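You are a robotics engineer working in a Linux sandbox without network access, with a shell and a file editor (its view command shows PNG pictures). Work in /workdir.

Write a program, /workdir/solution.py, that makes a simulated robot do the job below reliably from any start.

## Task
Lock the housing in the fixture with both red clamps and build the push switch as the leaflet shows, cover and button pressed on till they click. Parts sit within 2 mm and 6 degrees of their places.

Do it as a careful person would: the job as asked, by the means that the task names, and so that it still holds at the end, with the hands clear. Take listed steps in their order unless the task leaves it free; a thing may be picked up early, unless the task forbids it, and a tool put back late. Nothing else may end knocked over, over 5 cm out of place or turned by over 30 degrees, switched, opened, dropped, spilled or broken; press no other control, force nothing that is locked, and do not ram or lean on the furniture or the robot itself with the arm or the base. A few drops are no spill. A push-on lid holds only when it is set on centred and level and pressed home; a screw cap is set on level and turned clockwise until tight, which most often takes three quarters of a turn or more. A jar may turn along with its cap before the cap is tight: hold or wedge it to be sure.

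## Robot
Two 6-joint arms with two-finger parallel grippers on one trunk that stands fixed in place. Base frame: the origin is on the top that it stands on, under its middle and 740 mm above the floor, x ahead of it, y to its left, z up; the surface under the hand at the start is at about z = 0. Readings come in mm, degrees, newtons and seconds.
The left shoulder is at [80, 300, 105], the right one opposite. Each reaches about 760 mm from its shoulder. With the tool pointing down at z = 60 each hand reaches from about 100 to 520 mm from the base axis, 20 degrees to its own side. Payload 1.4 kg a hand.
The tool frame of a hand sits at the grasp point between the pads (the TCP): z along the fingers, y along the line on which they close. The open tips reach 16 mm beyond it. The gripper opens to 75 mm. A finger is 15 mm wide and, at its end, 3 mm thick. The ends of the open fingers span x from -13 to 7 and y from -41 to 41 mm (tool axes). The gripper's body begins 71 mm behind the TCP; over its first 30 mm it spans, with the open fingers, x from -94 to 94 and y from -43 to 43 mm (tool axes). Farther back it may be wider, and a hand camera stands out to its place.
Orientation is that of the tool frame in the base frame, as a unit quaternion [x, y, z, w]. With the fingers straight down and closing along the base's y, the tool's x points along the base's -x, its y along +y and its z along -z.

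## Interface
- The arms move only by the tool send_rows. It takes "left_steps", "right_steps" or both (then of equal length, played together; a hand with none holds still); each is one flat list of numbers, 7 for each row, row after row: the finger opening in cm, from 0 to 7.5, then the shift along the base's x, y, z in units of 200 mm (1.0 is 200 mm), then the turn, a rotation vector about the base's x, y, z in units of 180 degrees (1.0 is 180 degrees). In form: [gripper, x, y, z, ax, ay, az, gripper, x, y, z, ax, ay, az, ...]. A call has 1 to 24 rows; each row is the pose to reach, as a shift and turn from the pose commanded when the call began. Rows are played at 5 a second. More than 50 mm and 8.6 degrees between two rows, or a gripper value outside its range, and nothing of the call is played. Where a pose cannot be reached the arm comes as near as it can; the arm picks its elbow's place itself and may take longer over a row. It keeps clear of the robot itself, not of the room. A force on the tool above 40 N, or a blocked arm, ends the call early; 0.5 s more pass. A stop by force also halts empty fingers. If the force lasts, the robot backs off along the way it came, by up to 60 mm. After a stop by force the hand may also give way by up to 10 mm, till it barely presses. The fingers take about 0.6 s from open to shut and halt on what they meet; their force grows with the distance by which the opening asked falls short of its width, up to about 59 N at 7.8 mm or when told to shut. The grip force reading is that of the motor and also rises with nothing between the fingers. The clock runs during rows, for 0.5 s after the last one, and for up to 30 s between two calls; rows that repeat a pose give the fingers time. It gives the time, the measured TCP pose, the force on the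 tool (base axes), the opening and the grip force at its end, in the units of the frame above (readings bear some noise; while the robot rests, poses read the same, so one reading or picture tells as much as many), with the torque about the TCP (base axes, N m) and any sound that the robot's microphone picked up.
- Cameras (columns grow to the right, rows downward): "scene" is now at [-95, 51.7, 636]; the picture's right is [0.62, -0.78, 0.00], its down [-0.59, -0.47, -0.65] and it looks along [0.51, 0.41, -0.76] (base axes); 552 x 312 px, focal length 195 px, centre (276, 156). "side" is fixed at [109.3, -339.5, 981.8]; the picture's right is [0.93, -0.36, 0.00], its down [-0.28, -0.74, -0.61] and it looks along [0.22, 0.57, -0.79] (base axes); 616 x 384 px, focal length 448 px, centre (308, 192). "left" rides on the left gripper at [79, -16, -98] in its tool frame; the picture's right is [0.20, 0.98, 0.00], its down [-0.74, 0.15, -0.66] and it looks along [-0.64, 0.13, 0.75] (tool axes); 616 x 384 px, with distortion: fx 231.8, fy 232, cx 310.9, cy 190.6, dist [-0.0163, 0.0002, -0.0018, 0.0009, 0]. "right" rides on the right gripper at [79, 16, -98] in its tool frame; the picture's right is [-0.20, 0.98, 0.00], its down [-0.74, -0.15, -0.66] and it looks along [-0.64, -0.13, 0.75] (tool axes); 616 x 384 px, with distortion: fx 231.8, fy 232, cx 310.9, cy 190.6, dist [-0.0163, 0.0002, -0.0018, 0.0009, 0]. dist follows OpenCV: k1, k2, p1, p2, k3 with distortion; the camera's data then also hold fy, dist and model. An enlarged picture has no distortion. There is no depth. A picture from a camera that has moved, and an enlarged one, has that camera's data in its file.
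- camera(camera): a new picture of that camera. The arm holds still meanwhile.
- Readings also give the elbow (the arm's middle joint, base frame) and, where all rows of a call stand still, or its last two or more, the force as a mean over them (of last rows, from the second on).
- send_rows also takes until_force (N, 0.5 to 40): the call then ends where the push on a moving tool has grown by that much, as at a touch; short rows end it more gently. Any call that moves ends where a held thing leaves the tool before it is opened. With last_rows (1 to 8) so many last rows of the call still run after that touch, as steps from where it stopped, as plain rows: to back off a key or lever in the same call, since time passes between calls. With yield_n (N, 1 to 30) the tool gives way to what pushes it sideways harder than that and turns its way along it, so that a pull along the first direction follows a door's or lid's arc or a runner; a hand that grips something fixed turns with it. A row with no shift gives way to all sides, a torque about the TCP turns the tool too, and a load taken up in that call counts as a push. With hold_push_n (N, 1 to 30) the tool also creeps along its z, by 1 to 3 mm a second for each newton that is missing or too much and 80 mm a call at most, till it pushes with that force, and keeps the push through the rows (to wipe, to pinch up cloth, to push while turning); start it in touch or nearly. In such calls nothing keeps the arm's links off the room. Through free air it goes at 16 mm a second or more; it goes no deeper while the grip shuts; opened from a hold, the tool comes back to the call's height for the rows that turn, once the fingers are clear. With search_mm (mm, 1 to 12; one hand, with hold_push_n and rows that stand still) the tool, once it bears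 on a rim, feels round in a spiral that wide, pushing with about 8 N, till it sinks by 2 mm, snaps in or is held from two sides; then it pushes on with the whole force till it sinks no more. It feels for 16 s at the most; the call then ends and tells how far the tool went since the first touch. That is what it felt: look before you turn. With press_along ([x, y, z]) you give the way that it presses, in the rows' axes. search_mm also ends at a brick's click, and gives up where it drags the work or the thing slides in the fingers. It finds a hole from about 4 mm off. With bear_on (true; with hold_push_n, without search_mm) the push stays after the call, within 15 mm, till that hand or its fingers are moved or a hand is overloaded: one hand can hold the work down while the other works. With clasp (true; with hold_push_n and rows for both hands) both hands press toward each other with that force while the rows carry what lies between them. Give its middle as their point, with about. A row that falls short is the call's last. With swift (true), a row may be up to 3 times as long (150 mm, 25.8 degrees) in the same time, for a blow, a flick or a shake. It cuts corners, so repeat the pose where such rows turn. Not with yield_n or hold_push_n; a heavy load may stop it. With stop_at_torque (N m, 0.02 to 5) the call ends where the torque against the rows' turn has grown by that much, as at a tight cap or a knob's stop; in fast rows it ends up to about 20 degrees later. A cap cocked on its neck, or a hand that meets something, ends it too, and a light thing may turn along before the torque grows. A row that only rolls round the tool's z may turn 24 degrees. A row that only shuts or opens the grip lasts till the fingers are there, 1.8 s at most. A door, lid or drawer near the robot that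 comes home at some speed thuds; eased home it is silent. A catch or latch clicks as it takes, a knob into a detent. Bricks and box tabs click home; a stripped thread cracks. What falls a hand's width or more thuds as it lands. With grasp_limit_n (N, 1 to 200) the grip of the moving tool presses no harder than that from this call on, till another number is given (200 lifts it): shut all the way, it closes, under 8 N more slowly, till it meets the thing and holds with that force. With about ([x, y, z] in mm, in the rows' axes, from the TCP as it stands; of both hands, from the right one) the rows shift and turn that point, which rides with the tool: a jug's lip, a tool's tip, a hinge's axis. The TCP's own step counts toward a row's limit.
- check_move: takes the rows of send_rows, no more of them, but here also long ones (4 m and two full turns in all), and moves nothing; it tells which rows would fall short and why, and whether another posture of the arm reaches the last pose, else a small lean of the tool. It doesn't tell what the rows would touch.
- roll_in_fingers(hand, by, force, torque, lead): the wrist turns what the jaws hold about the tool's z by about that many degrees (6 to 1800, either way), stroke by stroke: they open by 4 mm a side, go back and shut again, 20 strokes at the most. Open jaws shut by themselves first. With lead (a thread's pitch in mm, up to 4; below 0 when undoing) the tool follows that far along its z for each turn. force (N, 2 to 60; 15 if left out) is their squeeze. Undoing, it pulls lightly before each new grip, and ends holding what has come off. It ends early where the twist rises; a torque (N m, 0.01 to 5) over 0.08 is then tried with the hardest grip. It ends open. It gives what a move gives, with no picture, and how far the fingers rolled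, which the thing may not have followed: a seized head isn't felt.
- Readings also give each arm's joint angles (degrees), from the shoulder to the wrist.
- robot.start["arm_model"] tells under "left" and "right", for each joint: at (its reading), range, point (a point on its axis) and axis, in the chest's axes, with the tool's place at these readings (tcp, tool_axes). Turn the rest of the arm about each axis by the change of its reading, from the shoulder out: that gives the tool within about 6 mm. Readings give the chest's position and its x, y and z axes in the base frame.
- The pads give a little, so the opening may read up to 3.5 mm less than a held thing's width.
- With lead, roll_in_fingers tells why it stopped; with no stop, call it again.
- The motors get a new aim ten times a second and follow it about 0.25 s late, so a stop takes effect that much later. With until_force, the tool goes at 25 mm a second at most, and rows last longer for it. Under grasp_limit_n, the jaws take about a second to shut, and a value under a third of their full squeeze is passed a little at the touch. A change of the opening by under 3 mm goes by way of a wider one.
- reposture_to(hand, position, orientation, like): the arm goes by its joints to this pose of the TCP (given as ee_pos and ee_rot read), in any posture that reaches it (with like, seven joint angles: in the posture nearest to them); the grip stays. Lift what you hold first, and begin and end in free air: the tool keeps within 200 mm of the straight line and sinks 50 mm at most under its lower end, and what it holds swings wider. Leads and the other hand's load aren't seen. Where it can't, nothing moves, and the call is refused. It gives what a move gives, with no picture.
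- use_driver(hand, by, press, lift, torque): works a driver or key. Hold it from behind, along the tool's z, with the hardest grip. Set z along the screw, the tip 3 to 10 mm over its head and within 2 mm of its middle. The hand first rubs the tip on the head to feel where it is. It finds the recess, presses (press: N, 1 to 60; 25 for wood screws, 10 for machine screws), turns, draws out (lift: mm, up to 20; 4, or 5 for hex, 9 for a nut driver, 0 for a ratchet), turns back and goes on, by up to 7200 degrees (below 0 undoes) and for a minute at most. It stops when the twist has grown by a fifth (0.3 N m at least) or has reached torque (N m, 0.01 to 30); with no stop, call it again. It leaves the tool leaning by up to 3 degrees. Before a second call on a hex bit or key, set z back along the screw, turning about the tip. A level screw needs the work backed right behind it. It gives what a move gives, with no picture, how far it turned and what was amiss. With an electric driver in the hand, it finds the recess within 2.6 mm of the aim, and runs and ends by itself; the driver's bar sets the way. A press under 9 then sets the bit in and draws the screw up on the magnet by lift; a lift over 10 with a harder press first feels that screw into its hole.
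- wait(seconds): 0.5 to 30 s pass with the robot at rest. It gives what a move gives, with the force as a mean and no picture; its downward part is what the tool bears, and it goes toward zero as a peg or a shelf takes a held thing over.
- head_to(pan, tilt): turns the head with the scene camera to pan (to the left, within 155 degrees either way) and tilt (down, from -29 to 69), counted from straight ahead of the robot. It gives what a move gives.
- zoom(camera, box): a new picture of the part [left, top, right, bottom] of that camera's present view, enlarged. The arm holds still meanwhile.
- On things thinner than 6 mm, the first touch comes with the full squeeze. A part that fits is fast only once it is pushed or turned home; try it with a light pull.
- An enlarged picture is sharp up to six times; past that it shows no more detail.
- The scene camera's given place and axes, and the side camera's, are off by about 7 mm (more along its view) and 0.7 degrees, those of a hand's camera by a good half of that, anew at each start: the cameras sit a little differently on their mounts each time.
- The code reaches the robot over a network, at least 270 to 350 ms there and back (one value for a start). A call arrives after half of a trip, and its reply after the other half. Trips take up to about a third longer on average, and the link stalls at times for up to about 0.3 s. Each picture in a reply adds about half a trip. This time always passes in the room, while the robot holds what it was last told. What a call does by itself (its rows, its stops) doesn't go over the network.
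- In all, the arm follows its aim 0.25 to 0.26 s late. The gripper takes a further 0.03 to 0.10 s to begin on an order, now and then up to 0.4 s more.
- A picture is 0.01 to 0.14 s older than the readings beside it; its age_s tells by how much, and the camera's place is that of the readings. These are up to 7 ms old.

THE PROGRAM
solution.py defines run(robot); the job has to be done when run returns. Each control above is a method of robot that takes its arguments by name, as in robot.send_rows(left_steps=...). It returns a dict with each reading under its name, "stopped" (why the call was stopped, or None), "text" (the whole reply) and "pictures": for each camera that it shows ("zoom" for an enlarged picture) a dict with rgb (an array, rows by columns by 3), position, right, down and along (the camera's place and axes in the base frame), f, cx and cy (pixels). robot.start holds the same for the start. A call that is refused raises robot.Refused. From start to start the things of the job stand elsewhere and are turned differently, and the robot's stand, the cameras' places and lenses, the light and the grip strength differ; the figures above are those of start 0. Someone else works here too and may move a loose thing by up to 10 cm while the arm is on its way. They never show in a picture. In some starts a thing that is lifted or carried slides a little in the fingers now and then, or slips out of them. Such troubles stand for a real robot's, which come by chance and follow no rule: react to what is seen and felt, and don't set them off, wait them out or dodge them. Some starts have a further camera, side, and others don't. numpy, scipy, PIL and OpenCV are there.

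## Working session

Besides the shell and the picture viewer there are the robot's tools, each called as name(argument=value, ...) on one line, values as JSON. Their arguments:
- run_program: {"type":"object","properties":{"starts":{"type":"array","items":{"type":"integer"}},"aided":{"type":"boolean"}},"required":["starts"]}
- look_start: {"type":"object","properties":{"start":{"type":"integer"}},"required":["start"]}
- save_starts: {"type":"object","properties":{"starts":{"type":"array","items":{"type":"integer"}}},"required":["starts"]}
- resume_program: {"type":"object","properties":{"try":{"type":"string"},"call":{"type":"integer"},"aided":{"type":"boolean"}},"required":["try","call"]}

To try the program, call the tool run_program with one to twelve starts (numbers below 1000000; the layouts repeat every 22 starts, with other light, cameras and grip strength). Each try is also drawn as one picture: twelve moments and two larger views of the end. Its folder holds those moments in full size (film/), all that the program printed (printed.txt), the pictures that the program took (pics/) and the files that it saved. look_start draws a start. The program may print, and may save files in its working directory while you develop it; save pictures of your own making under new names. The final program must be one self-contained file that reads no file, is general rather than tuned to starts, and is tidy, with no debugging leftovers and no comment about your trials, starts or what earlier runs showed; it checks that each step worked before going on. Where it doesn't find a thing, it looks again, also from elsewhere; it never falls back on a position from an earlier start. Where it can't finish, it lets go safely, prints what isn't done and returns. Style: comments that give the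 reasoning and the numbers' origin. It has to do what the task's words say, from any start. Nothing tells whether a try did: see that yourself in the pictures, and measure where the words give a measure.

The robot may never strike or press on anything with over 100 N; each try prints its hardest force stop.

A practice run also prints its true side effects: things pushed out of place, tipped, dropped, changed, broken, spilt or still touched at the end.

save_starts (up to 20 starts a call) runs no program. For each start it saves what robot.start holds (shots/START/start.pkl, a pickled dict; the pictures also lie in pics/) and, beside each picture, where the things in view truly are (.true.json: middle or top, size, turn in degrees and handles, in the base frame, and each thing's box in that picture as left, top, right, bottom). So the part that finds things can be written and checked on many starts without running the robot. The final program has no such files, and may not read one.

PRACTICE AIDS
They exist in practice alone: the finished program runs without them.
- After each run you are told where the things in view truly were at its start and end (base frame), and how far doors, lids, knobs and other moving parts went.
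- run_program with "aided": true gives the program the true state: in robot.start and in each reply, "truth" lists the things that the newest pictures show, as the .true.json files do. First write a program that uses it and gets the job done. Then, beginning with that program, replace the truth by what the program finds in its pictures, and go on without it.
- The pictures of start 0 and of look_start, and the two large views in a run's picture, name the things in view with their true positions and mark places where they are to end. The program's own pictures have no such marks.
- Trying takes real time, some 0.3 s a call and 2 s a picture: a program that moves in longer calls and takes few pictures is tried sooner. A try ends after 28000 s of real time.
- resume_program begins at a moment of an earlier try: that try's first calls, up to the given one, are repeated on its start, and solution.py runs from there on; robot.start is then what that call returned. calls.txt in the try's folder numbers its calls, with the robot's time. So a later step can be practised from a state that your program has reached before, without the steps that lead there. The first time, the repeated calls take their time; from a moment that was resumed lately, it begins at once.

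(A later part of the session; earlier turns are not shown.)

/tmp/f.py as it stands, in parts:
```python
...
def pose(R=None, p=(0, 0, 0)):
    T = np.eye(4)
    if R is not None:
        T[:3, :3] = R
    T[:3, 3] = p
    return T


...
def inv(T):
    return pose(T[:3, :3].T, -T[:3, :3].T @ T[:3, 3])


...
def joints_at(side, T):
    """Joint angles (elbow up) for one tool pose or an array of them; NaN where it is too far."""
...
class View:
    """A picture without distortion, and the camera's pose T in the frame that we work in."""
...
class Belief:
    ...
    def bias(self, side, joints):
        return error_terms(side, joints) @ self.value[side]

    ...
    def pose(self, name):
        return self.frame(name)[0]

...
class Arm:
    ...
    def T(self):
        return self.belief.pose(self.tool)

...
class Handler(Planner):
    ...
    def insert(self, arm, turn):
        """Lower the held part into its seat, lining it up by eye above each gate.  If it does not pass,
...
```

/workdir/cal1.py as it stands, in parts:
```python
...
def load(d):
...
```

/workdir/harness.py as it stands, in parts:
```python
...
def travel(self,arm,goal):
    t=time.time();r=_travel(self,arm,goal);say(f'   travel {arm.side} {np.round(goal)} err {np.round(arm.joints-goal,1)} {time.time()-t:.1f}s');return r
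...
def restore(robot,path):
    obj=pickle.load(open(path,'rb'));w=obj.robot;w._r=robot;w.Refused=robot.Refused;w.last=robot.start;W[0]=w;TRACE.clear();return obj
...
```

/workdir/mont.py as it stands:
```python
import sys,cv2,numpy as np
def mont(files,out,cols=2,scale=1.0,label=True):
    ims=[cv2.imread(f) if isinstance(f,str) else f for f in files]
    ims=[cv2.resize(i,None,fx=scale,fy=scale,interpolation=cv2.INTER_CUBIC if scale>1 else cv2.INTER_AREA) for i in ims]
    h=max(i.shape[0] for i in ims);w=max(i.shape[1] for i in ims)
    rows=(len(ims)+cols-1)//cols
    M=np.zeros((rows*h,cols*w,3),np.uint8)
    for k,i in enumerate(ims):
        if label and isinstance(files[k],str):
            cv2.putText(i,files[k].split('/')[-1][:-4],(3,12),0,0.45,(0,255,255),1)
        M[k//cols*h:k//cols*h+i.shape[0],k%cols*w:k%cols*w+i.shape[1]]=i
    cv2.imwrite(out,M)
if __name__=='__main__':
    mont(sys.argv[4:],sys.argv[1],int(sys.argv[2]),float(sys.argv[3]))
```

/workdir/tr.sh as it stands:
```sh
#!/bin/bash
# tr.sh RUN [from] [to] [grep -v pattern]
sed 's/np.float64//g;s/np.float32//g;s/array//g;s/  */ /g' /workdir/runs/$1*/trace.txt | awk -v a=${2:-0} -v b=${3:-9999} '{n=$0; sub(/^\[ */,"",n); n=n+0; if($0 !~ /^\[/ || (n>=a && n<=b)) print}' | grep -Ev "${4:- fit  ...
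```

```bash
cd /workdir; R=runs/045_start55; python3 mont.py v/a.png 2 0.6 $R/fits/060.jpg $R/fits/076.jpg $R/fits/170.jpg; python3 mont.py v/b.png 2 1.0 $R/pics/207_zoom.png $R/pics/209_zoom.png $R/pics/214_zoom.png $R/pics/313_zoom.png; sed -n 1,169p parts/30_models.py
```

```text
# ======================================================================================
# The things of the job.  Sizes were measured in close pictures of the hand cameras.
# Each frame has its origin under the middle of the thing.  In the built switch all are turned like
# the fixture: x from the left clamp to the right one, y to the back, where the teal sensor sits.
# ======================================================================================

NEST_FLOOR, NEST_TOP = 62.0, 68.7       # heights of the fixture's nest
HOUSING_TOP = 22.0
CLAMP_PIVOT = 83.0                      # from the middle of the nest


def clamp_pose(end, angle):
    """Pose in the fixture of the left (end -1) or right (+1) clamp; it is open at 0 and shut at 90."""
    return upright(end * CLAMP_PIVOT, 0, -end * angle)


def clamp_shape():
    shape = Shape(1.5)
    shape.body(box(7.8, 29.6, 2), 78, 100.2, bevel=1.2, at=shift(y=-0.9))
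    nose = [(-7.9, 9.8), (-7.9, -9.9), (-4.95, -26.7), (4.95, -26.7), (7.9, -9.9), (7.9, 9.8)]
    shape.slab([(x, y, 78) for x, y in nose], 6.0)
    return shape


def fixture_shape():
    shape = Shape(4.0)
    shape.body(box(330, 122, 8), 0, 12.2, bevel=0.5)
    shape.body(box(208, 104, 10), 50, 61.7, bevel=0.5)
    shape.body(box(146.5, 76, 6), 61.7, NEST_TOP, bevel=0.5)
    shape.pocket(box(132.8, 56.8, key=12.2), 1.5, shift(z=NEST_TOP))
    shape.body(box(32, 12, 2), 66.7, 78.7, bevel=1.5, at=shift(-30, 45))
    for y in (-1, 1):
        for x in (-1, 0, 1):
            shape.mark(disc(2.1, 12), shift(45 * x, 33.45 * y, 68.9))
        for x in (-1, 1):
            shape.mark(disc(4.05, 12), shift(92 * x, 40 * y, 62.3))
            shape.mark(disc(5, 12), shift(153 * x, 49.5 * y, 12.7))
    # Uprights, motor and cable get no edges; they only hide things and stand in the way.
    for inner, outer in ((-104, -122), (104, 126)):
        shape.solids.append(hull([(x, y * half, z) for x in (inner, outer) for y in (-1, 1)
                                  for half, z in ((47, 0), (22, 67))]))
    shape.solids += [block((-104, 104), (-38, 38), (0, 50)), block((-182, -122), (-21, 21), (18, 61)),
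                     block((-172, -143), (21, 84), (24, 56)), block((-166, -150), (84, 119), (0, 46))]
    return shape


def plates_shape():
    """The arms' base plates, in the base frame.  They are the landmarks for the head camera."""
    shape = Shape(2.5)
    for y in (-300, 300):
        shape.body(box(70, 200, 5), 0, 2, at=shift(60, y))
        for x, along in product((40, 80), (-90, -50, 50, 90)):
            shape.mark(disc(3.2, 12), shift(x, y + along, 1))
    return shape


def leaflet_shape():
    """An A3 sheet that leans back over its own foot."""
    shape = Shape(14.0)
    shape.slab([(-210, -96, 3), (210, -96, 3), (210, 51, 265), (-210, 51, 265)], 2.0)
    shape.slab([(-210, -96, 2), (210, -96, 2), (210, 96, 2), (-210, 96, 2)], 2.0)
    return shape


def housing_shape():
    shape = Shape(2.5)
    shape.body(box(132, 56, 2, key=12), 0, 8, bevel=0.5, foot=0.8)
    shape.body(box(104, 56, 2), 8, 16, bevel=0.5)
    x, _, z = shape.samples[:, :3].T
    shape.samples = shape.samples[(np.abs(x) > 50) | (np.abs(z - 8) > 1)]       # the long sides are flush there
    shape.body(box(98, 50.3), 16, HOUSING_TOP, bevel=1.0)
    shape.pocket(box(26.8, 29.8, key=6.2), 1.0, shift(0, -7, HOUSING_TOP))
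    shape.pocket(disc(6.4), 1.0, shift(0, 17, HOUSING_TOP))
    for x in (-1, 1):
        shape.pocket(box(22.8, 29.8, key=6.2), 1.0, shift(34 * x, -7, HOUSING_TOP))
        shape.pocket(box(22.8, 9.8), 1.0, shift(34 * x, 17, HOUSING_TOP))
        shape.mark(disc(2.65, 12), shift(59 * x, 18, 8.4))
    return shape


def contact_shape():
    shape = Shape(1.3)
    shape.body(box(26, 29, 0.7, key=6), 0, 25, bevel=0.6, foot=1.0)
    shape.body(disc(3.5, 16), 25, 39, bevel=0.5)
    for x in (-1, 1):
        shape.mark(box(5, 14), shift(9.5 * x, 2, 25.05))
    return shape


def terminal_shape():
    shape = Shape(1.3)
    shape.body(box(22, 29, 0.7, key=6), 0, 25, bevel=0.5, foot=1.1)
    for y in (-8, 0, 8):
        shape.mark(disc(3.05, 16), shift(2.1, y, 25))
    return shape


def cord_grip_shape():
    shape = Shape(1.2)
    shape.body(box(22, 9, 0.8), 0, 23.5, bevel=0.5, foot=1.0)
    for end in (-1, 1):
        shape.mark(disc(2.44, 12), shift(7.5 * end, 0, 24))
        shape.mark(disc(3.1, 16), pose(rot_x(90 * end), (0, -4.55 * end, 16.8)))
    return shape


def lamp_shape():
    shape = Shape(1.2)
    shape.body(disc(6), 0, 15.5, foot=0.75)
    shape.body(disc(6), 15.5, 30, bevel=1.0)
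    shape.mark(disc(5), shift(z=30))
    shape.solids.append(column(0, 0, 3, 30, 32))        # the dome shows no edge
    return shape


def cover_shape():
    shape = Shape(2.2)
    shape.body(box(104, 56, 2), 0, 19, bevel=0.5)
    shape.mark(disc(7.05), shift(0, 17, 19))
    shape.mark(disc(4.7), shift(0, -7, 19))
    return shape


def button_shape():
    shape = Shape(1.5)
    shape.body(disc(12), 0, 15.3, bevel=2.5, foot=1.25)
    return shape


def lattice(xs, ys, zs):
    return np.array([(x, y, z) for x in np.linspace(*xs, 4) for y in np.linspace(*ys, 3) for z in zs], float)


class Kind:
    """What is known of a kind of thing.  Its tint (mean and spread of log red/green, log blue/green
    and log green, each less the bench's) shows at the coloured points; it looks the same after a
    turn by its period (0 if it is round); the grain (mm) is the step of a first, coarse search;
    the size is that of the block by which it is gripped."""

    def __init__(self, shape, tint, spreads, coloured, period, grain, size=None):
        self.shape, self.sketch = shape, shape.thinned(250)
        self.tint, self.spreads, self.coloured = tint, spreads, coloured
        self.period, self.grain, self.size = period, grain, size
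        self.corners = shape.corners[ConvexHull(shape.corners).vertices]
        self.radius = np.hypot(*self.corners[:, :2].T).max()

    def rests(self):
        """Its poses on a level surface: upright first, then on its sides and upside down."""
        turns = [np.eye(3), rot_x(90), rot_x(180)] + [rot_y(90)] * (self.period > 0)
        turns += [rot_x(-90), rot_y(-90)] * (self.period == 360)
        body = self.shape.solids[0].middle
        return [pose(R, (*-(R @ body)[:2], -(self.corners @ R.T)[:, 2].min())) for R in turns]


WHITE, RED = (0.14, -0.16, 0.55), (1.0, -0.12, -0.6)
SHEET = np.array([(x, -96 + 147 * t, 3 + 262 * t) for x in np.linspace(-195, 195, 7) for t in np.linspace(0.05, 0.95, 6)])
KINDS = {
    "fixture": Kind(fixture_shape(), (-0.95, -0.18, 0.17), (0.3, 0.08, 0.5), lattice((-40, -20), (43, 47), [76]), 360, 8),
    "leaflet": Kind(leaflet_shape(), WHITE, (0.05, 0.05, 0.5), SHEET, 360, 16),
    "clamp": Kind(clamp_shape(), RED, (0.3, 0.12, 0.5), lattice((-2, 2), (-12, 12), [83, 95]), 360, 2),
    "housing": Kind(housing_shape(), (0.12, -0.09, 0.1), (0.05, 0.05, 0.5), lattice((-56, 56), (-24, 24), [7]), 360, 3, (132, 56, 16)),
    "contact unit": Kind(contact_shape(), (0.11, -0.09, -0.8), (0.08, 0.09, 0.4), lattice((-9, 9), (-11, 11), [4, 14]), 360, 2, (26, 29, 25)),
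    "orange terminal": Kind(terminal_shape(), (0.8, -0.6, -0.35), (0.17, 0.17, 0.5), lattice((-8, 8), (-11, 11), [4, 20]), 360, 2, (22, 29, 25)),
    "green terminal": Kind(terminal_shape(), (-0.47, -0.6, -0.05), (0.15, 0.15, 0.5), lattice((-8, 8), (-11, 11), [4, 20]), 360, 2, (22, 29, 25)),
    "cord grip": Kind(cord_grip_shape(), (0.14, -0.14, 0.3), (0.05, 0.05, 0.35), lattice((-8, 8), (-2, 2), [4, 20]), 180, 1.5, (22, 9, 23.5)),
    "lamp": Kind(lamp_shape(), (0.48, -1.05, 0.15), (0.14, 0.35, 0.4), lattice((-2, 2), (-2, 2), [21, 28]), 0, 1.5, (11.6, 11.6, 32)),
    "cover": Kind(cover_shape(), WHITE, (0.05, 0.05, 0.3), lattice((-46, 46), (-23, 23), [4, 15]), 360, 3, (104, 56, 19)),
    "button": Kind(button_shape(), RED, (0.3, 0.12, 0.5), lattice((-7, 7), (-6, 6), [4, 11]), 0, 2, (24, 24, 14)),
}
```

View /workdir/v/a.png

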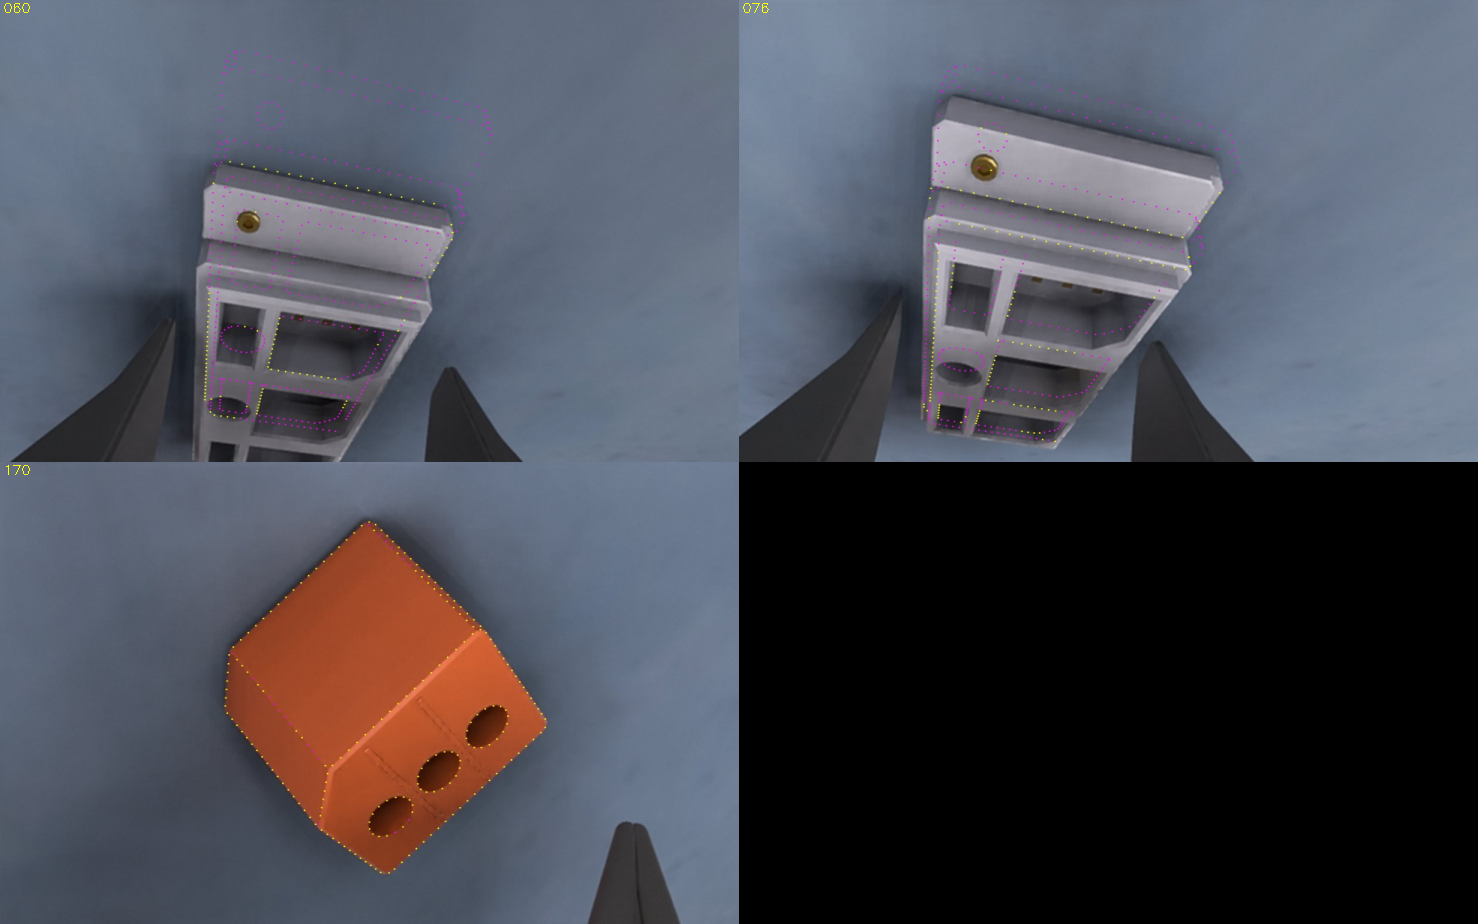

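View /workdir/v/b.png

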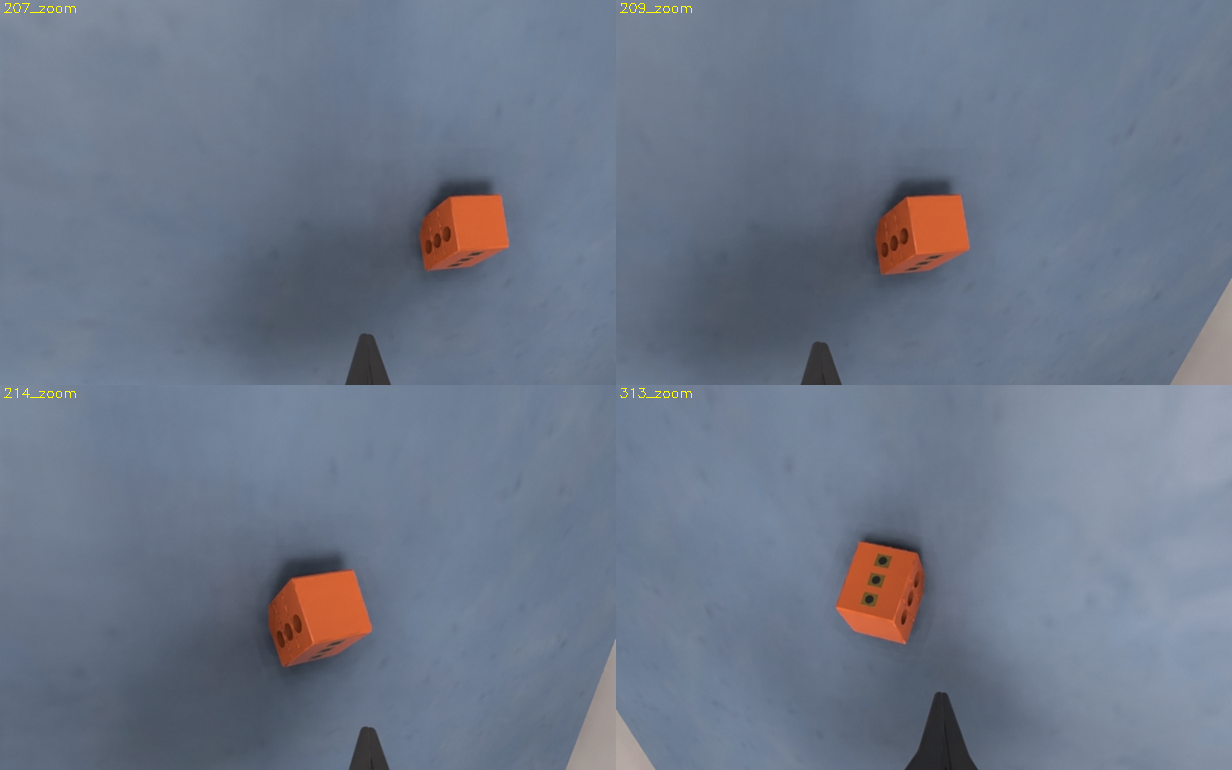

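```bash
cd /workdir; X="FIND|FOUND|deliver|entry|down|seen|hints|inspect|fit fixture|fit housing|clamp|plates"; n=$(grep -m1 "ADVANCE orange" runs/045_start56/trace.txt | tr -d '[]' | awk '{print $1}'); W=170 ./tr.sh 045_start56 $n $((n+75)) "$X"; echo; n=$(grep -m1 "ADVANCE lamp" runs/045_start56/trace.txt | tr -d '[]' | awk '{print $1}'); W=170 ./tr.sh 045_start56 $n $((n+32)) "$X"
```

```text
[139] fit contact unit sup 0.74 mer 0.73 L1015 f738 off (-0.7 0.6 -1.0 | 0.4 0.3 0.0) sig 2.1 1.2 0.4s
[139] seat contact unit (-0.5 0.1 0.2 | 0.5 0.3 0.1)
[139] ADVANCE orange terminal clock 345.2
[139] choice orange terminal 15.3 ('left', '(-0.0 -8.7 30.5 | -97.5 97.5 45.5)', '(0.0 0.0 0.0 | 0.0 0.0 0.0)', (42.0))
[139] stroke orange terminal -4.797681581876129 ('left', '(675.8 540.6 37.0 | -124.1 74.8 -31.8)', ([ 26., 62., -46., -56., -2., 93.]), ([-98.67, -35.91, 0. ]), ([ 4.16, 
[139] route left [ 26. 60. -46. -56. -2. 93.] 3 0.8s
[142] fit orange terminal sup 0.79 mer 0.79 L1466 f1041 off (0.7 -0.9 -2.8 | 0.1 0.0 0.1) sig 4.7 1.1 0.7s
[144] fit orange terminal sup 0.21 mer 0.19 L1819 f1132 off (-0.3 1.6 -0.1 | 0.4 0.0 0.2) sig 1.9 0.5 1.5s
[144] SETBACK the orange terminal is not where it was 
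[145] ADVANCE orange terminal clock 366.5
[146] ADVANCE orange terminal clock 366.5
[146] choice orange terminal 15.3 ('left', '(-0.0 -8.7 30.5 | -97.5 97.5 45.5)', '(0.0 0.0 0.0 | 0.0 0.0 0.0)', (42.0))
[146] stroke orange terminal -4.7956263022045444 ('left', '(671.5 555.6 37.0 | 91.6 121.9 47.6)', ([ 18., 63., -49., -54., 3., -93.]), ([-98.67, -35.91, 0. ]), ([-6.98, 2
[146] route left [ 18. 61. -49. -54. 3. -93.] 2 0.5s
[149] fit orange terminal sup 0.79 mer 0.78 L1695 f980 off (-2.4 -1.5 1.0 | 0.5 0.3 0.6) sig 4.3 1.1 0.7s
[151] fit orange terminal sup 0.67 mer 0.60 L1689 f1052 off (2.8 1.0 2.7 | 0.1 0.0 -0.5) sig 1.8 0.5 0.6s
[153] raked (3.8 1.2 8.0 | -0.8 0.5 -0.1) 1.2 (670.6 555.3 37.0 | 91.4 122.1 47.7) (670.6 555.3 37.0 | 91.4 122.1 47.7)
[154] ADVANCE orange terminal clock 393.3
[154] route left [ 17. 43. -34. -29. 2. -84.] 2 0.2s
[156] ADVANCE orange terminal clock 396.3
[156] choice orange terminal 2.8 ('left', '(-0.0 -3.9 32.5 | -116.4 116.4 20.5)', '(0.0 0.0 0.0 | 0.0 0.0 0.0)', (42.0))
[156] route left [ 23. 63. -64. -19. -0. -1.] 2 0.1s
[158] fit orange terminal sup 0.80 mer 0.79 L1611 f1002 off (1.0 5.3 -0.5 | 0.1 0.1 -0.0) sig 4.4 1.1 0.6s
[158] settle (0.3 -0.5 2.6 | 0.4 1.0 -0.0) -> (0.3 -0.5 2.6 | 0.4 1.0 -0.0) in 0
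[158] SETBACK a move is beyond the left arm's joints 
[159] ADVANCE orange terminal clock 405.3
[159] choice orange terminal 6.9 ('left', '(-0.0 -5.7 32.3 | -110.4 110.4 29.6)', '(0.0 0.0 0.0 | 0.0 0.0 0.0)', (42.0))
[159] route left [ 23. 44. -27. -47. -0. -1.] 1 0.1s
[161] fit orange terminal sup 0.01 mer 0.01 L1826 f1091 off (-0.0 0.9 1.6 | 0.1 -0.1 0.1) sig 3.4 0.9 1.2s
[161] SETBACK the orange terminal is not where it was 
[162] ADVANCE orange terminal clock 411.1
[162] route left [ 17. 46. -38. -27. 2. -84.] 1 0.1s
[164] ADVANCE orange terminal clock 415.2
[164] choice orange terminal 10.5 ('left', '(-0.0 -3.9 32.5 | -116.4 116.4 20.5)', '(0.0 0.0 0.0 | 0.0 0.0 0.0)', (42.0))
[164] route left [ 23. 63. -65. -18. -0. -1.] 2 0.3s
[166] fit orange terminal sup 0.75 mer 0.72 L1705 f986 off (0.8 7.6 1.4 | 0.2 0.1 -0.1) sig 4.3 1.1 0.6s
[166] SETBACK a move is beyond the left arm's joints 
[167] ADVANCE orange terminal clock 424.6
[167] choice orange terminal 13.9 ('left', '(-0.0 -5.7 32.3 | -110.4 110.4 29.6)', '(0.0 0.0 0.0 | 0.0 0.0 0.0)', (42.0))
[167] stroke orange terminal -3.4382436145196946 ('left', '(587.3 525.8 38.8 | -126.4 101.2 -13.7)', ([ 28., 62., -58., -24., -2., 75.]), ([-70.48, -25.65, 0. ]), ([-4.49
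[167] route left [ 23. 44. -28. -46. -0. -1.] 2 0.4s
[169] fit orange terminal sup 0.00 mer 0.00 L1813 f1052 off (-0.0 0.0 0.0 | 0.0 0.0 0.0) sig 3.4 0.9 0.6s
[169] SETBACK the orange terminal is not where it was 
[170] ADVANCE orange terminal clock 437.2
[170] route left [ 17. 47. -40. -27. 2. -84.] 1 0.1s
[172] ADVANCE orange terminal clock 441.4
[172] choice orange terminal 4.6 ('left', '(2.0 -0.0 29.1 | -179.3 0.0 15.7)', '(0.0 2.3 0.2 | 11.8 -0.0 -2.1)', (54.0))
[172] route left [ 24. 59. -57. -13. 9. 88.] 2 0.2s
[175] fit orange terminal sup 0.82 mer 0.81 L1445 f1151 off (-0.7 2.8 -1.0 | 0.6 0.3 0.0) sig 4.4 1.1 1.1s
[175] settle (-1.5 -0.4 2.7 | 0.3 -0.4 -0.1) -> (-1.5 -0.4 2.7 | 0.3 -0.4 -0.1) in 0
[177] fit orange terminal sup 0.79 mer 0.79 L1774 f1100 off (-0.4 -0.3 -0.6 | 0.2 -0.0 -0.1) sig 2.1 0.6 2.4s
[179] settle (-4.4 -6.5 -5.2 | 1.8 -0.4 -0.5) -> (0.8 0.5 0.4 | -0.4 0.3 0.0) in 2
[180] fit orange terminal sup 0.81 mer 0.80 L1877 f1143 off (0.1 -0.3 1.4 | 0.2 -0.1 -0.0) sig 1.6 0.5 0.9s
[185] settle (0.6 1.7 0.4 | -0.5 0.4 0.1) -> (0.9 1.0 1.0 | -0.5 0.4 0.0) in 5
[186] closed 29.4 29.0 34.74923473116638
[188] fit orange terminal sup 0.78 mer 0.78 L1535 f1014 off (0.3 -2.7 -0.4 | -7.7 0.1 0.5) sig 4.4 10.8 2.1s
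[188] ADVANCE orange terminal clock 472.9
[188] route left [ 30. 23. 1. -32. 10. 89.] 2 0.5s
[195] fit orange terminal sup 0.82 mer 0.82 L1411 f1028 off (0.8 3.6 -0.2 | 0.2 0.3 0.1) sig 6.8 6.1 0.6s
[195] ADVANCE orange terminal clock 487.3
[195] choice orange terminal 1.1 ('left', '(-0.0 -0.0 31.4 | 180.0 -0.0 0.0)', '(0.0 0.0 0.0 | 0.0 0.0 0.0)', (48.0))
[195] route left [ 35. 33. -12. -22. 0. 85.] 2 0.1s
[197] fit orange terminal sup 0.82 mer 0.81 L1829 f1273 off (-0.4 -0.8 -2.0 | 0.1 0.2 -0.3) sig 2.7 0.7 0.6s
[197] settle (1.1 -1.4 -0.0 | 0.3 0.3 0.3) -> (1.1 -1.4 -0.0 | 0.3 0.3 0.3) in 0
[199] fit orange terminal sup 0.83 mer 0.83 L2174 f1234 off (-0.5 0.1 -1.1 | 0.0 0.0 0.1) sig 1.6 0.5 0.6s
[200] settle (-0.4 2.7 2.5 | -0.7 0.1 -0.0) -> (-0.7 -0.8 0.6 | 0.3 0.1 -0.1) in 1
[201] fit orange terminal sup 0.82 mer 0.81 L2251 f1267 off (-0.4 -0.6 -0.8 | -0.1 0.0 -0.0) sig 1.0 0.3 0.6s
[202] settle (-1.3 0.2 0.8 | 0.1 0.1 -0.1) -> (-1.4 -1.2 -0.0 | 0.4 0.0 -0.2) in 1
[203] closed 27.8 29.0 29.0
[205] fit orange terminal sup 0.81 mer 0.81 L1757 f1208 off (-0.6 0.0 -1.0 | 0.4 -0.1 0.1) sig 1.7 2.7 0.5s
[205] ADVANCE orange terminal clock 503.9
[205] route left [ -5. 22. -14. -8. 0. 50.] 2 0.9s
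[208] fit orange terminal sup 0.80 mer 0.80 L620 f423 off (-0.0 -0.0 -0.1 | 0.1 0.0 0.1) sig 1.2 1.6 0.4s
[211] settle (-4.7 3.2 13.1 | 0.9 -0.7 -0.7) -> (0.3 -0.2 -1.1 | 0.0 -0.0 -0.0) in 3
[212] fit orange terminal sup 0.78 mer 0.78 L619 f422 off (-0.1 0.0 -0.2 | 0.1 0.1 0.1) sig 1.2 1.6 0.4s
[214] settle (1.5 -1.3 -1.2 | -0.1 0.0 0.3) -> (0.5 0.1 0.0 | -0.7 -0.3 0.3) in 2

[310] fit second cord grip sup 0.70 mer 0.69 L529 f674 off (-0.3 0.2 0.7 | -0.4 0.0 0.1) sig 2.1 1.2 0.5s
[310] seat second cord grip (-0.2 0.0 1.0 | -0.3 0.0 0.1)
[310] ADVANCE lamp clock 718.8
[310] choice lamp 4.4 ('left', '(-4.9 -2.8 36.3 | -39.0 145.5 10.4)', '(0.0 0.0 0.0 | 0.0 0.0 0.0)', (32.0))
[310] route left [ -8. 60. -58. -25. 20. 39.] 2 0.5s
[313] fit lamp sup 0.49 mer 0.46 L960 f1114 off (4.6 -2.5 1.4 | -0.9 0.7 6.7) sig 4.2 4.8 0.5s
[313] SETBACK a move is beyond the left arm's joints 
[314] ADVANCE lamp clock 733.1
[314] choice lamp 7.1 ('left', '(-4.9 2.9 36.3 | 39.0 145.5 -10.4)', '(0.0 0.0 0.0 | 0.0 0.0 0.0)', (32.0))
[314] route left [ -2. 53. -45. -36. -8. -14.] 2 0.2s
[316] fit lamp sup 0.24 mer 0.21 L1031 f1207 off (-6.0 0.3 3.8 | -0.2 0.4 0.2) sig 3.7 2.2 0.6s
[316] SETBACK the lamp is not where it was 
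[317] ADVANCE lamp clock 740.2
[317] route left [-10. 56. -57. -19. 2. -84.] 1 0.1s
[319] SETBACK something is in the left arm's way 
[320] ADVANCE lamp clock 748.0
[320] explore [640. 260. 0.] 0.8098410754808663
[320] route left [ -7. 23. -4. -54. 2. -87.] 1 0.3s
[323] ADVANCE lamp clock 750.5
[323] choice lamp 8.0 ('left', '(-4.9 -2.8 36.3 | -39.0 145.5 10.4)', '(0.0 0.0 0.0 | 0.0 0.0 0.0)', (32.0))
[323] route left [ -8. 57. -52. -28. 20. 39.] 2 0.2s
[325] fit lamp sup 0.59 mer 0.57 L913 f1082 off (6.3 -5.9 0.3 | -0.4 0.2 4.6) sig 4.8 6.2 0.9s
[325] SETBACK a move is beyond the left arm's joints 
[326] ADVANCE lamp clock 762.2
[326] choice lamp 11.4 ('left', '(-4.9 2.9 36.3 | 39.0 145.5 -10.4)', '(0.0 0.0 0.0 | 0.0 0.0 0.0)', (32.0))
[326] route left [ -2. 51. -42. -38. -9. -16.] 2 0.2s
[328] fit lamp sup 0.61 mer 0.60 L948 f1187 off (1.6 -1.5 0.4 | 0.2 0.3 -1.8) sig 3.7 2.3 0.6s
[328] settle (-3.2 1.8 -2.6 | 0.6 -0.4 1.7) -> (-3.2 1.8 -2.6 | 0.6 -0.4 1.7) in 0
[330] fit lamp sup 0.58 mer 0.55 L774 f1109 off (0.2 -0.1 -2.8 | -0.2 -0.1 -1.2) sig 2.3 1.7 0.5s
[336] settle (1.4 -0.8 3.7 | 0.6 0.2 1.0) -> (0.8 1.4 -0.1 | -0.0 -0.4 0.9) in 6
[337] fit lamp sup 0.54 mer 0.52 L845 f1112 off (1.7 -0.7 1.5 | 0.0 0.0 -2.2) sig 2.2 1.5 0.6s
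[340] settle (-1.3 1.6 -1.2 | 1.0 -0.4 2.7) -> (-0.8 0.4 -0.1 | 0.6 -0.6 -0.1) in 3
[341] closed 10.6 11.6 11.6
```

```bash
cd /workdir; R=runs/045_start56; python3 mont.py v/a.png 3 0.4 $R/fits/142.jpg $R/fits/144.jpg $R/fits/158.jpg $R/fits/161.jpg $R/fits/166.jpg $R/fits/169.jpg $R/fits/313.jpg $R/fits/316.jpg $R/fits/325.jpg; cat parts/50_belief.py; ls $R/pics | grep png | sed -n 40,62p | tr '\n' ' '; cat $R/pics/$(ls $R/pics | grep json | sed -n 50p)
```

```text
# ======================================================================================
# What the robot believes.  One Kalman filter holds the arms' errors, the cameras' mounts and the
# poses of all things, so each picture both places what it shows and calibrates the arm that took it.
# ======================================================================================

# Rough masses of the links as (link, middle of mass, kg); only the pattern of their moments counts.
MASSES = ((1, (0, 0, 130), 1.2), (2, (130, 0, 50), 0.9), (3, (20, 0, -50), 0.4), (4, (0, 0, -20), 0.4), (5, (-10, 0, -70), 0.7))
DRIFT = spread(1.8, 1.8, 1.8, 0.5, 0.5, 0.5)        # what offsets and sag leave unexplained at the tool


def error_terms(side, joints):
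    """True less read joint angles are this matrix times the arm's errors: an offset for each joint,
    and a sag in proportion to the moment of gravity (N m) for the second to fifth."""
    frames = link_frames(side, joints)
    terms = np.tile(np.eye(6, 10), np.shape(joints)[:-1] + (1, 1))
    for j in range(1, 5):
        axis = frames[j][..., :3, JOINT_AXES[j]]
        for link, middle, mass in MASSES[j - 1:]:
            lever = (frames[link] @ (*middle, 1))[..., :3] - frames[j][..., :3, 3]
            terms[..., j, 5 + j] += 0.00981 * mass * (lever[..., 0] * axis[..., 1] - lever[..., 1] * axis[..., 0])
    return terms


def level_spread(T, along, up, lean, turn):
    """Covariance, in its own frame, of a thing at T whose errors are told in level axes."""
    A = adjoint(inv(pose(T[:3, :3])))
    return A @ spread(along, along, up, lean, lean, turn) @ A.T


class Belief:
    """A tree of frames.  Each has a pose in its parent and an uncertain twist in its own axes."""

    def __init__(self):
        self.P = np.zeros((0, 0))
        self.rows, self.value, self.parent = {}, {}, {}
        self.read = {}          # each arm's joint angles as read, and the head's pose as given

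    def put(self, name, value, covariance, parent=None):
        if name not in self.rows:
            self.rows[name] = slice(len(self.P), len(self.P) + len(covariance))
            self.P = np.pad(self.P, (0, len(covariance)))
        rows = self.rows[name]
        self.P[rows] = self.P[:, rows] = 0
        self.P[rows, rows] = covariance
        self.value[name], self.parent[name] = value, parent

    def add_arm(self, side, joints, camera):
        self.read[side] = joints
        self.put(side, np.zeros(10), spread(1.2, 1.8, 1.8, 2.5, 2, 2, 0.15, 0.3, 0.5, 0.5))
        self.put(side + " tool", np.eye(4), DRIFT, side)
        self.put(side + " camera", camera, spread(3, 3, 4, 0.4, 0.4, 0.4), side + " tool")

    def loosen(self, name, covariance):
        self.P[self.rows[name], self.rows[name]] += covariance

    def arm_moved(self, side, joints):
        """The drift of one posture tells little of another 60 degrees away, and each move adds to it."""
        travel = norm(joints - self.read[side])
        keep = np.exp(-travel / 60 - 0.01 * min(travel, 1))
        self.read[side], name = joints, side + " tool"
        self.value[name] = from_twist(keep * to_twist(self.value[name]))
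        self.P[self.rows[name]] *= keep
        self.P[:, self.rows[name]] *= keep
        self.loosen(name, (1 - keep ** 2) * DRIFT)

    def bias(self, side, joints):
        return error_terms(side, joints) @ self.value[side]

    def frame(self, name):
        """Pose in the base frame, and how its twist depends on the filter's state."""
        J = np.zeros((6, len(self.P)))
        if name in (None, "head"):
            return self.read.get(name, np.eye(4)), J
        if name in SIDES:
            terms = error_terms(name, self.read[name])
            *links, T = link_frames(name, self.read[name] + terms @ self.value[name])
            turns = np.array([adjoint(inv(T) @ link)[:, 3 + axis] for link, axis in zip(links, JOINT_AXES)])
            J[:, self.rows[name]] = turns.T @ terms
            return T, J
        T, J = self.frame(self.parent[name])
        J = adjoint(inv(self.value[name])) @ J
        J[:, self.rows[name]] = np.eye(6)
        return T @ self.value[name], J

    def pose(self, name):
        return self.frame(name)[0]

    def relative(self, origin, name):
        (A, JA), (B, JB) = self.frame(origin), self.frame(name)
        T = inv(A) @ B
        return T, JB - adjoint(inv(T)) @ JA

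    def doubt(self, origin, name):
        """Covariance of a frame's twist as seen from another."""
        J = self.relative(origin, name)[1]
        return J @ self.P @ J.T

    def attach(self, name, parent):
        """From now on the frame rides with another parent."""
        self.value[name], J = self.relative(parent, name)
        self.parent[name] = parent
        A = np.eye(len(self.P))
        A[self.rows[name]] = J
        self.P = A @ self.P @ A.T

    def observe(self, origin, name, T, information, pull, floor):
        """Take in that a frame lies at T (base frame) if the origin is where it is believed to be.
        The floor is the covariance of the error that no amount of information removes."""
        J = self.relative(origin, name)[1]
        pull = pull + information @ to_twist(inv(self.pose(name)) @ T)
        gain = self.P @ J.T @ np.linalg.inv(np.eye(6) + information @ (J @ self.P @ J.T + floor))
        change = gain @ pull
        self.P -= gain @ information @ J @ self.P
        self.P = (self.P + self.P.T) / 2
        for key, rows in self.rows.items():
            self.value[key] = self.value[key] + change[rows] if key in SIDES else self.value[key] @ from_twist(change[rows])
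079_zoom.png 082_zoom.png 086_zoom.png 090_zoom.png 097_zoom.png 099_zoom.png 104_zoom.png 106_zoom.png 108_zoom.png 116_zoom.png 119_zoom.png 122_zoom.png 125_zoom.png 134_zoom.png 138_zoom.png 140_zoom.png 142_zoom.png 145_zoom.png 149_zoom.png 154_zoom.png 157_zoom.png 159_zoom.png 163_zoom.png {"position": [256.4, 191.9, 217.4], "right": [0.5396, 0.8419, -0.0071], "down": [0.6021, -0.3799, 0.7022], "along": [0.5885, -0.3832, -0.7119], "f": 896.2, "cx": 285.9, "cy": 381.1, "age_s": 0.13}
```

View /workdir/v/a.png

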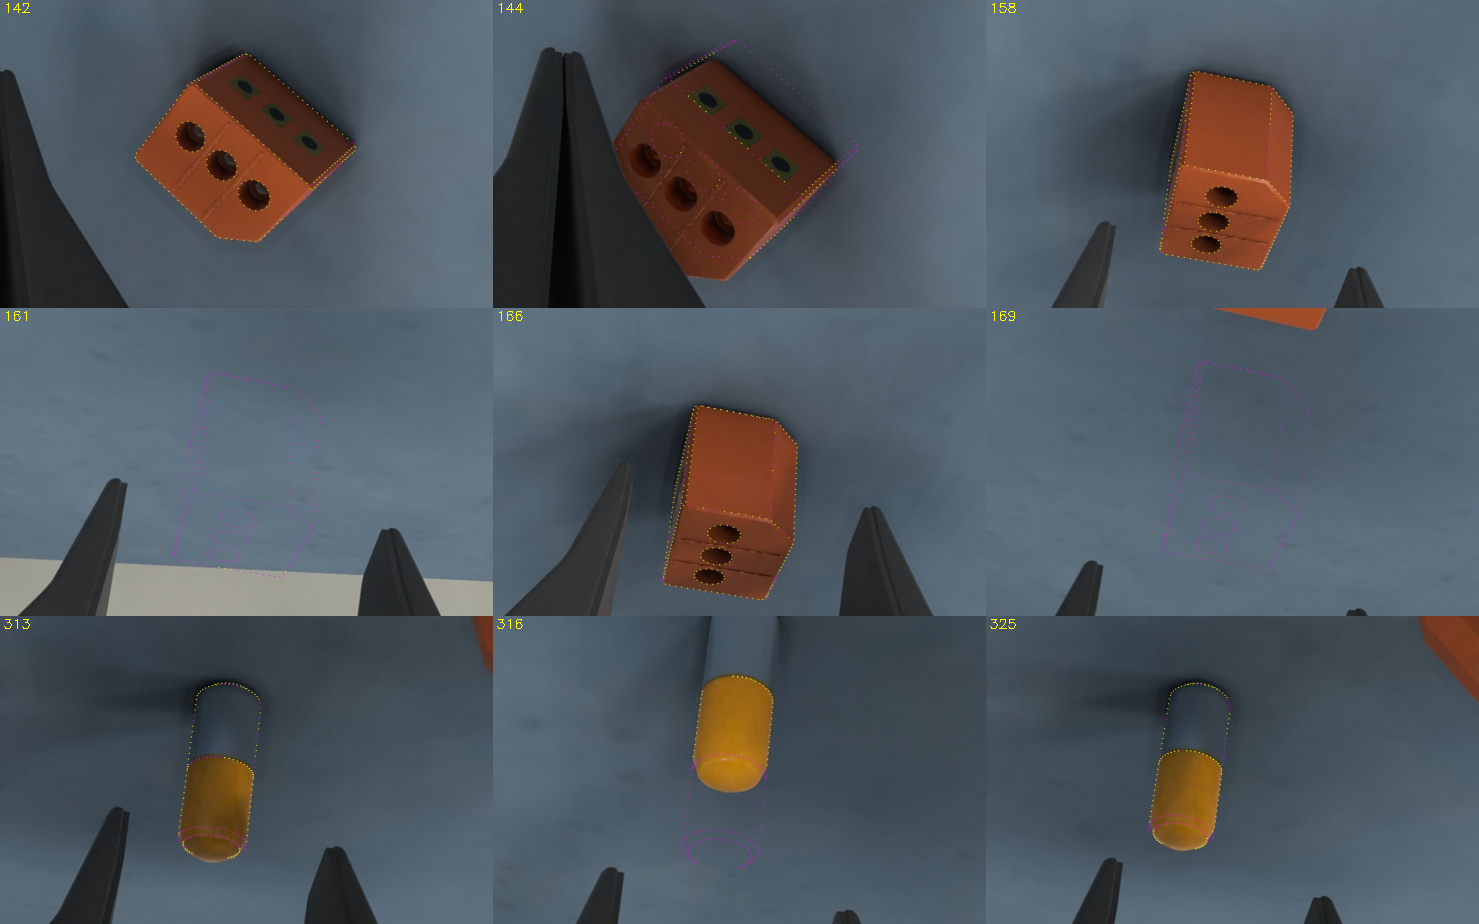

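```bash
cd /workdir; cat > g5.py <<'E'
from lib import *
import harness,lib
run,a,b,cp=sys.argv[1],int(sys.argv[2]),int(sys.argv[3]),sys.argv[4]
job=pickle.load(open(f'runs/{run}/cp_{cp}.pkl','rb'));arm=job.arms['left'];print('errors',job.belief.value['left'])
calls=[l.split() for l in open(f'runs/{run}/calls.txt')];calls=[c for c in calls if c and c[0].isdigit()]
P=[c for c in calls if c[3] in('zoom','camera')];F=sorted(glob.glob(f'runs/{run}/pics/*.json'));F=[f for f in F if '/000_' not in f]
print(len(P),len(F))
for c,f in zip(P,F):
    if a<=int(c[0])<=b:
        d=json.load(open(f));T=pose(np.array([d['right'],d['down'],d['along']]).T,d['position']);q=joints_at('left',T@inv(arm.mount))
        print(c[0],c[1],f[-13:],d['age_s'],np.round(q,1),np.round(arm.belief.bias('left',q),1),np.round(T[:3,3]))
print([' '.join(c) for c in calls if a<=int(c[0])<=b])
E
python3 g5.py 045_start56 140 180 156
```

```text
errors [-0.07  1.87 -1.5   2.91  0.49 -0.22 -0.07  0.08  0.47 -0.13]
147 147
142 360.4 167_zoom.json 0.107 [ 25.9  59.6 -47.  -58.9  -2.8  93.4] [-0.1  1.  -1.   3.5  0.5 -0.2] [667. 457. 166.]
144 363.0 169_zoom.json 0.133 [ 25.5  59.9 -44.1 -59.9  -2.9  93.7] [-0.1  1.  -1.   3.4  0.5 -0.2] [666. 452. 148.]
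146 366.9 171_zoom.json 0.115 [ 25.5  60.4 -54.1 -51.1  -2.8  93.7] [-0.1  1.  -1.   3.4  0.5 -0.2] [666. 452. 188.]
149 381.8 175_zoom.json 0.108 [ 17.8  60.1 -47.7 -57.5   1.6 -92.6] [-0.1  1.  -1.   3.5  0.5 -0.2] [585. 599. 137.]
151 384.4 177_zoom.json 0.114 [ 18.6  60.  -43.1 -61.    2.3 -92.7] [-0.1  1.  -1.   3.4  0.5 -0.2] [578. 606. 117.]
156 396.7 182_zoom.json 0.138 [ 16.8  41.9 -33.1 -32.2   1.4 -84.3] [-0.1  1.2 -1.   3.2  0.5 -0.2] [482. 554. 185.]
158 402.1 185_zoom.json 0.113 [ 22.8  60.6 -61.6 -23.4  -0.4  -0.5] [-0.1  1.1 -1.1  3.2  0.5 -0.2] [473. 457. 119.]
161 407.6 188_zoom.json 0.118 [ 22.9  43.2 -25.5 -49.7  -0.9  -0.6] [-0.1  1.1 -1.   3.3  0.5 -0.2] [456. 451.  95.]
164 415.6 191_zoom.json 0.119 [ 16.6  44.8 -37.8 -30.2   1.3 -84.1] [-0.1  1.1 -1.   3.2  0.5 -0.2] [490. 555. 183.]
166 421.3 193_zoom.json 0.138 [ 22.9  64.2 -65.  -21.4  -0.6  -0.6] [-0.1  1.  -1.1  3.2  0.5 -0.2] [473. 458. 106.]
169 433.9 197_zoom.json 0.135 [ 22.9  42.4 -26.8 -49.9  -1.   -0.5] [-0.1  1.1 -1.   3.3  0.5 -0.2] [462. 452. 106.]
172 441.7 200_zoom.json 0.109 [ 16.6  45.3 -39.7 -29.4   1.4 -84.1] [-0.1  1.1 -1.   3.2  0.5 -0.2] [492. 555. 188.]
175 452.1 204_zoom.json 0.12 [ 23.7  57.3 -55.8 -17.1   9.1  88.5] [-0.1  1.1 -1.1  3.1  0.5 -0.2] [603. 418. 151.]
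177 455.3 206_zoom.json 0.132 [ 24.1  58.1 -49.1 -23.2   9.   87.9] [-0.1  1.1 -1.1  3.1  0.5 -0.2] [604. 422. 113.]
180 459.7 209_zoom.json 0.118 [ 24.3  56.6 -48.  -25.4   9.5  87.8] [-0.1  1.1 -1.1  3.2  0.5 -0.2] [606. 426. 121.]
['140 358.6 s send_rows', '141 360.1 s send_rows', '142 360.4 s zoom', '143 362.7 s send_rows', '144 363.0 s zoom', '145 366.5 s send_rows', '146 366.9 s zoom', '147 376.1 s send_rows', '148 381.4 s send_rows', '149 381.8 s zoom', '150 384.1 s send_rows', '151 384.4 s zoom', '152 386.8 s send_rows', '153 391.7 s send_rows', '154 393.3 s send_rows', '155 396.3 s send_rows', '156 396.7 s zoom', '157 401.7 s send_rows', '158 402.1 s zoom', '159 405.3 s send_rows', '160 407.3 s send_rows', '161 407.6 s zoom', '162 411.1 s send_rows', '163 415.2 s send_rows', '164 415.6 s zoom', '165 420.9 s send_rows', '166 421.3 s zoom', '167 424.6 s send_rows', '168 433.5 s send_rows', '169 433.9 s zoom', '170 437.2 s send_rows', '171 441.4 s send_rows', '172 441.7 s zoom', '173 450.3 s send_rows', '174 451.8 s send_rows', '175 452.1 s zoom', '176 454.9 s send_rows', '177 455.3 s zoom', '178 457.8 s send_rows', '179 459.3 s send_rows', '180 459.7 s zoom']
```

```bash
cd /workdir; cat > solution.py <<'E'
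import sys,re;sys.path.insert(0,'/workdir')
from harness import *
def run(robot):
    job=restore(robot,'/workdir/runs/045_start56/cp_159.pkl');arm=job.arms['left'];r=job.robot
    def show(l,x): print(l,x.get('clock'),x.get('left_joint angles'),x.get('left_ee_pos'),x.get('left_elbow'),x.get('left_wrist_force'))
    show('start',robot.start)
    send=robot.send_rows
    def pic(l):
        p=robot.camera(camera='left')['pictures']['left'];v=View(p);print(l,p['age_s'],np.round(joints_at('left',v.given@inv(arm.mount)),1))
    print(arm.command,arm.joints)
    def go(q):
        n=[]
        rows=arm.rows
        arm.rows=lambda c:(n.append(len(c)),rows(c))[1]
        try: job.travel(arm,np.array(q,float))
        except Setback as e: print(e)
        arm.rows=rows
        print('rows',n,np.round(arm.command,1));show('moved',r.last);pic('a');pic('b');show('wait',robot.wait(seconds=1));pic('c')
    go([23,44,-27,-47,0,-1]);go([23,63,-65,-18,0,-1]);go([23,44,-27,-47,0,-1])
E
```

```text
(no output)
```

resume_program(try="045_start56", call=159)

```text
start 56: the program ran to its end; ended at 417 s after 15 calls; force stops 0; side effects: none; picture: runs/046_start56/film.png
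truly, at the start (base frame, mm): long switch housing middle [540.0, 441.0, 11.0], turned 23.0 degrees; orange mains terminal middle [667.0, 539.0, 13.0], turned -74.0 degrees; green load terminal middle [267.0, 228.0, 13.0], turned 111.0 degrees; contact unit middle [380.0, 353.0, 20.0], turned 11.0 degrees; cord grip middle [201.0, -113.0, 12.0], turned 143.0 degrees; cord grip middle [111.0, 147.0, 12.0], turned 140.0 degrees; pilot lamp middle [639.0, 260.0, 16.0], turned -21.0 degrees; switch cover middle [265.0, 12.0, 10.0], turned -77.0 degrees; button cap middle [90.0, 104.0, 8.0], turned -144.0 degrees; left swing clamp middle [442.0, 270.0, 83.0], turned to 0.0 degrees (shut 90.0, open 0.0); right swing clamp middle [324.0, 152.0, 83.0], turned to 0.0 degrees (shut 90.0, open 0.0); leaflet middle [560.0, -70.0, 133.0], turned -140.0 degrees
truly, at the end (base frame, mm): long switch housing middle [386.0, 209.0, 73.0], turned -135.0 degrees; orange mains terminal middle [577.0, 508.0, 13.0], turned -70.0 degrees; green load terminal middle [267.0, 228.0, 13.0], turned 111.0 degrees; contact unit middle [381.0, 214.0, 89.0], turned -135.0 degrees; cord grip middle [201.0, -113.0, 12.0], turned 143.0 degrees; cord grip middle [111.0, 147.0, 12.0], turned 140.0 degrees; pilot lamp middle [639.0, 260.0, 16.0], turned -21.0 degrees; switch cover middle [265.0, 12.0, 10.0], turned -77.0 degrees; button cap middle [90.0, 104.0, 8.0], turned -144.0 degrees; left swing clamp middle [442.0, 265.0, 83.0], turned to 90.0 degrees (shut 90.0, open 0.0); right swing clamp middle [329.0, 152.0, 83.0], turned to 90.0 degrees (shut 90.0, open 0.0); leaflet middle [560.0, -70.0, 133.0], turned -140.0 degrees
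truly, parts that move: left swing clamp turns from 90 (shut) to 0 (open) degrees: 0 at the start, 0 to 90 on the way, 90 at the end; right swing clamp turns from 90 (shut) to 0 (open) degrees: 0 at the start, 0 to 90 on the way, 90 at the end
start 400.5 [-22.8, 60.1, 0.0, 22.3, 73.7, 89.5, -0.7] [558.8, 509.2, 90.8] [288.4, 397.2, 237.1] [2.4, 0.1, -2.7]
[ 22.9   56.9  -65.78 -16.94  -0.65  -0.13] [ 22.59  59.69 -69.34 -13.01   0.21  -0.86]
rows [4] [ 23.5  41.3 -24.9 -51.2  -1.1  -1.3]
moved 402.2 [-23.1, 43.5, 0.0, 63.5, 41.0, 89.3, -0.8] [560.4, 512.2, 54.8] [245.7, 379.7, 294.7] [12.6, 4.6, 1.7]
a 0.109 [ 23.1  43.  -26.3 -49.9  -0.7  -0.7]
b 0.136 [ 23.1  42.9 -26.2 -50.1  -0.7  -0.7]
wait 405.2 [-23.1, 43.0, 0.0, 64.1, 40.0, 89.3, -0.8] [562.0, 513.1, 57.7] [245.9, 379.8, 299.0] [11.2, 3.3, 1.2]
c 0.139 [ 23.1  42.9 -25.6 -50.2  -0.7  -0.7]
rows [5] [ 23.5  62.9 -64.6 -20.5   0.1  -1.1]
moved 407.9 [-23.2, 61.5, 0.0, 25.1, 67.9, 89.6, -0.8] [571.7, 518.9, 69.0] [294.1, 399.1, 230.6] [-8.0, -3.7, -1.4]
a 0.131 [ 23.2  62.5 -64.7 -20.4  -0.4  -0.8]
b 0.128 [ 23.2  62.4 -65.2 -20.1  -0.4  -0.8]
wait 410.9 [-23.2, 62.6, 0.0, 23.9, 70.2, 89.6, -0.9] [565.1, 516.4, 63.0] [291.2, 395.4, 223.8] [-8.6, -4.7, -1.6]
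c 0.131 [ 23.2  62.5 -65.8 -19.9  -0.4  -0.8]
rows [6] [ 23.3  41.1 -24.9 -51.2  -0.2  -1.1]
moved 413.6 [-23.1, 43.4, 0.0, 62.9, 40.9, 89.5, -0.8] [562.8, 513.8, 60.0] [245.5, 378.4, 297.1] [11.8, 5.5, 1.7]
a 0.113 [ 23.1  43.2 -26.9 -49.9  -0.5  -0.7]
b 0.12 [ 23.1  43.2 -26.9 -49.9  -0.5  -0.7]
wait 416.5 [-23.1, 43.2, 0.0, 63.4, 40.2, 89.5, -0.8] [563.6, 514.1, 59.9] [246.8, 378.4, 298.5] [10.5, 3.9, 1.1]
c 0.112 [ 23.1  43.2 -26.6 -49.8  -0.5  -0.7]
```

```bash
cd /workdir; python3 mont.py v/a.png 3 0.8 $(ls runs/046_start56/pics/*left.png | tail -9)
```

```text
(no output)
```

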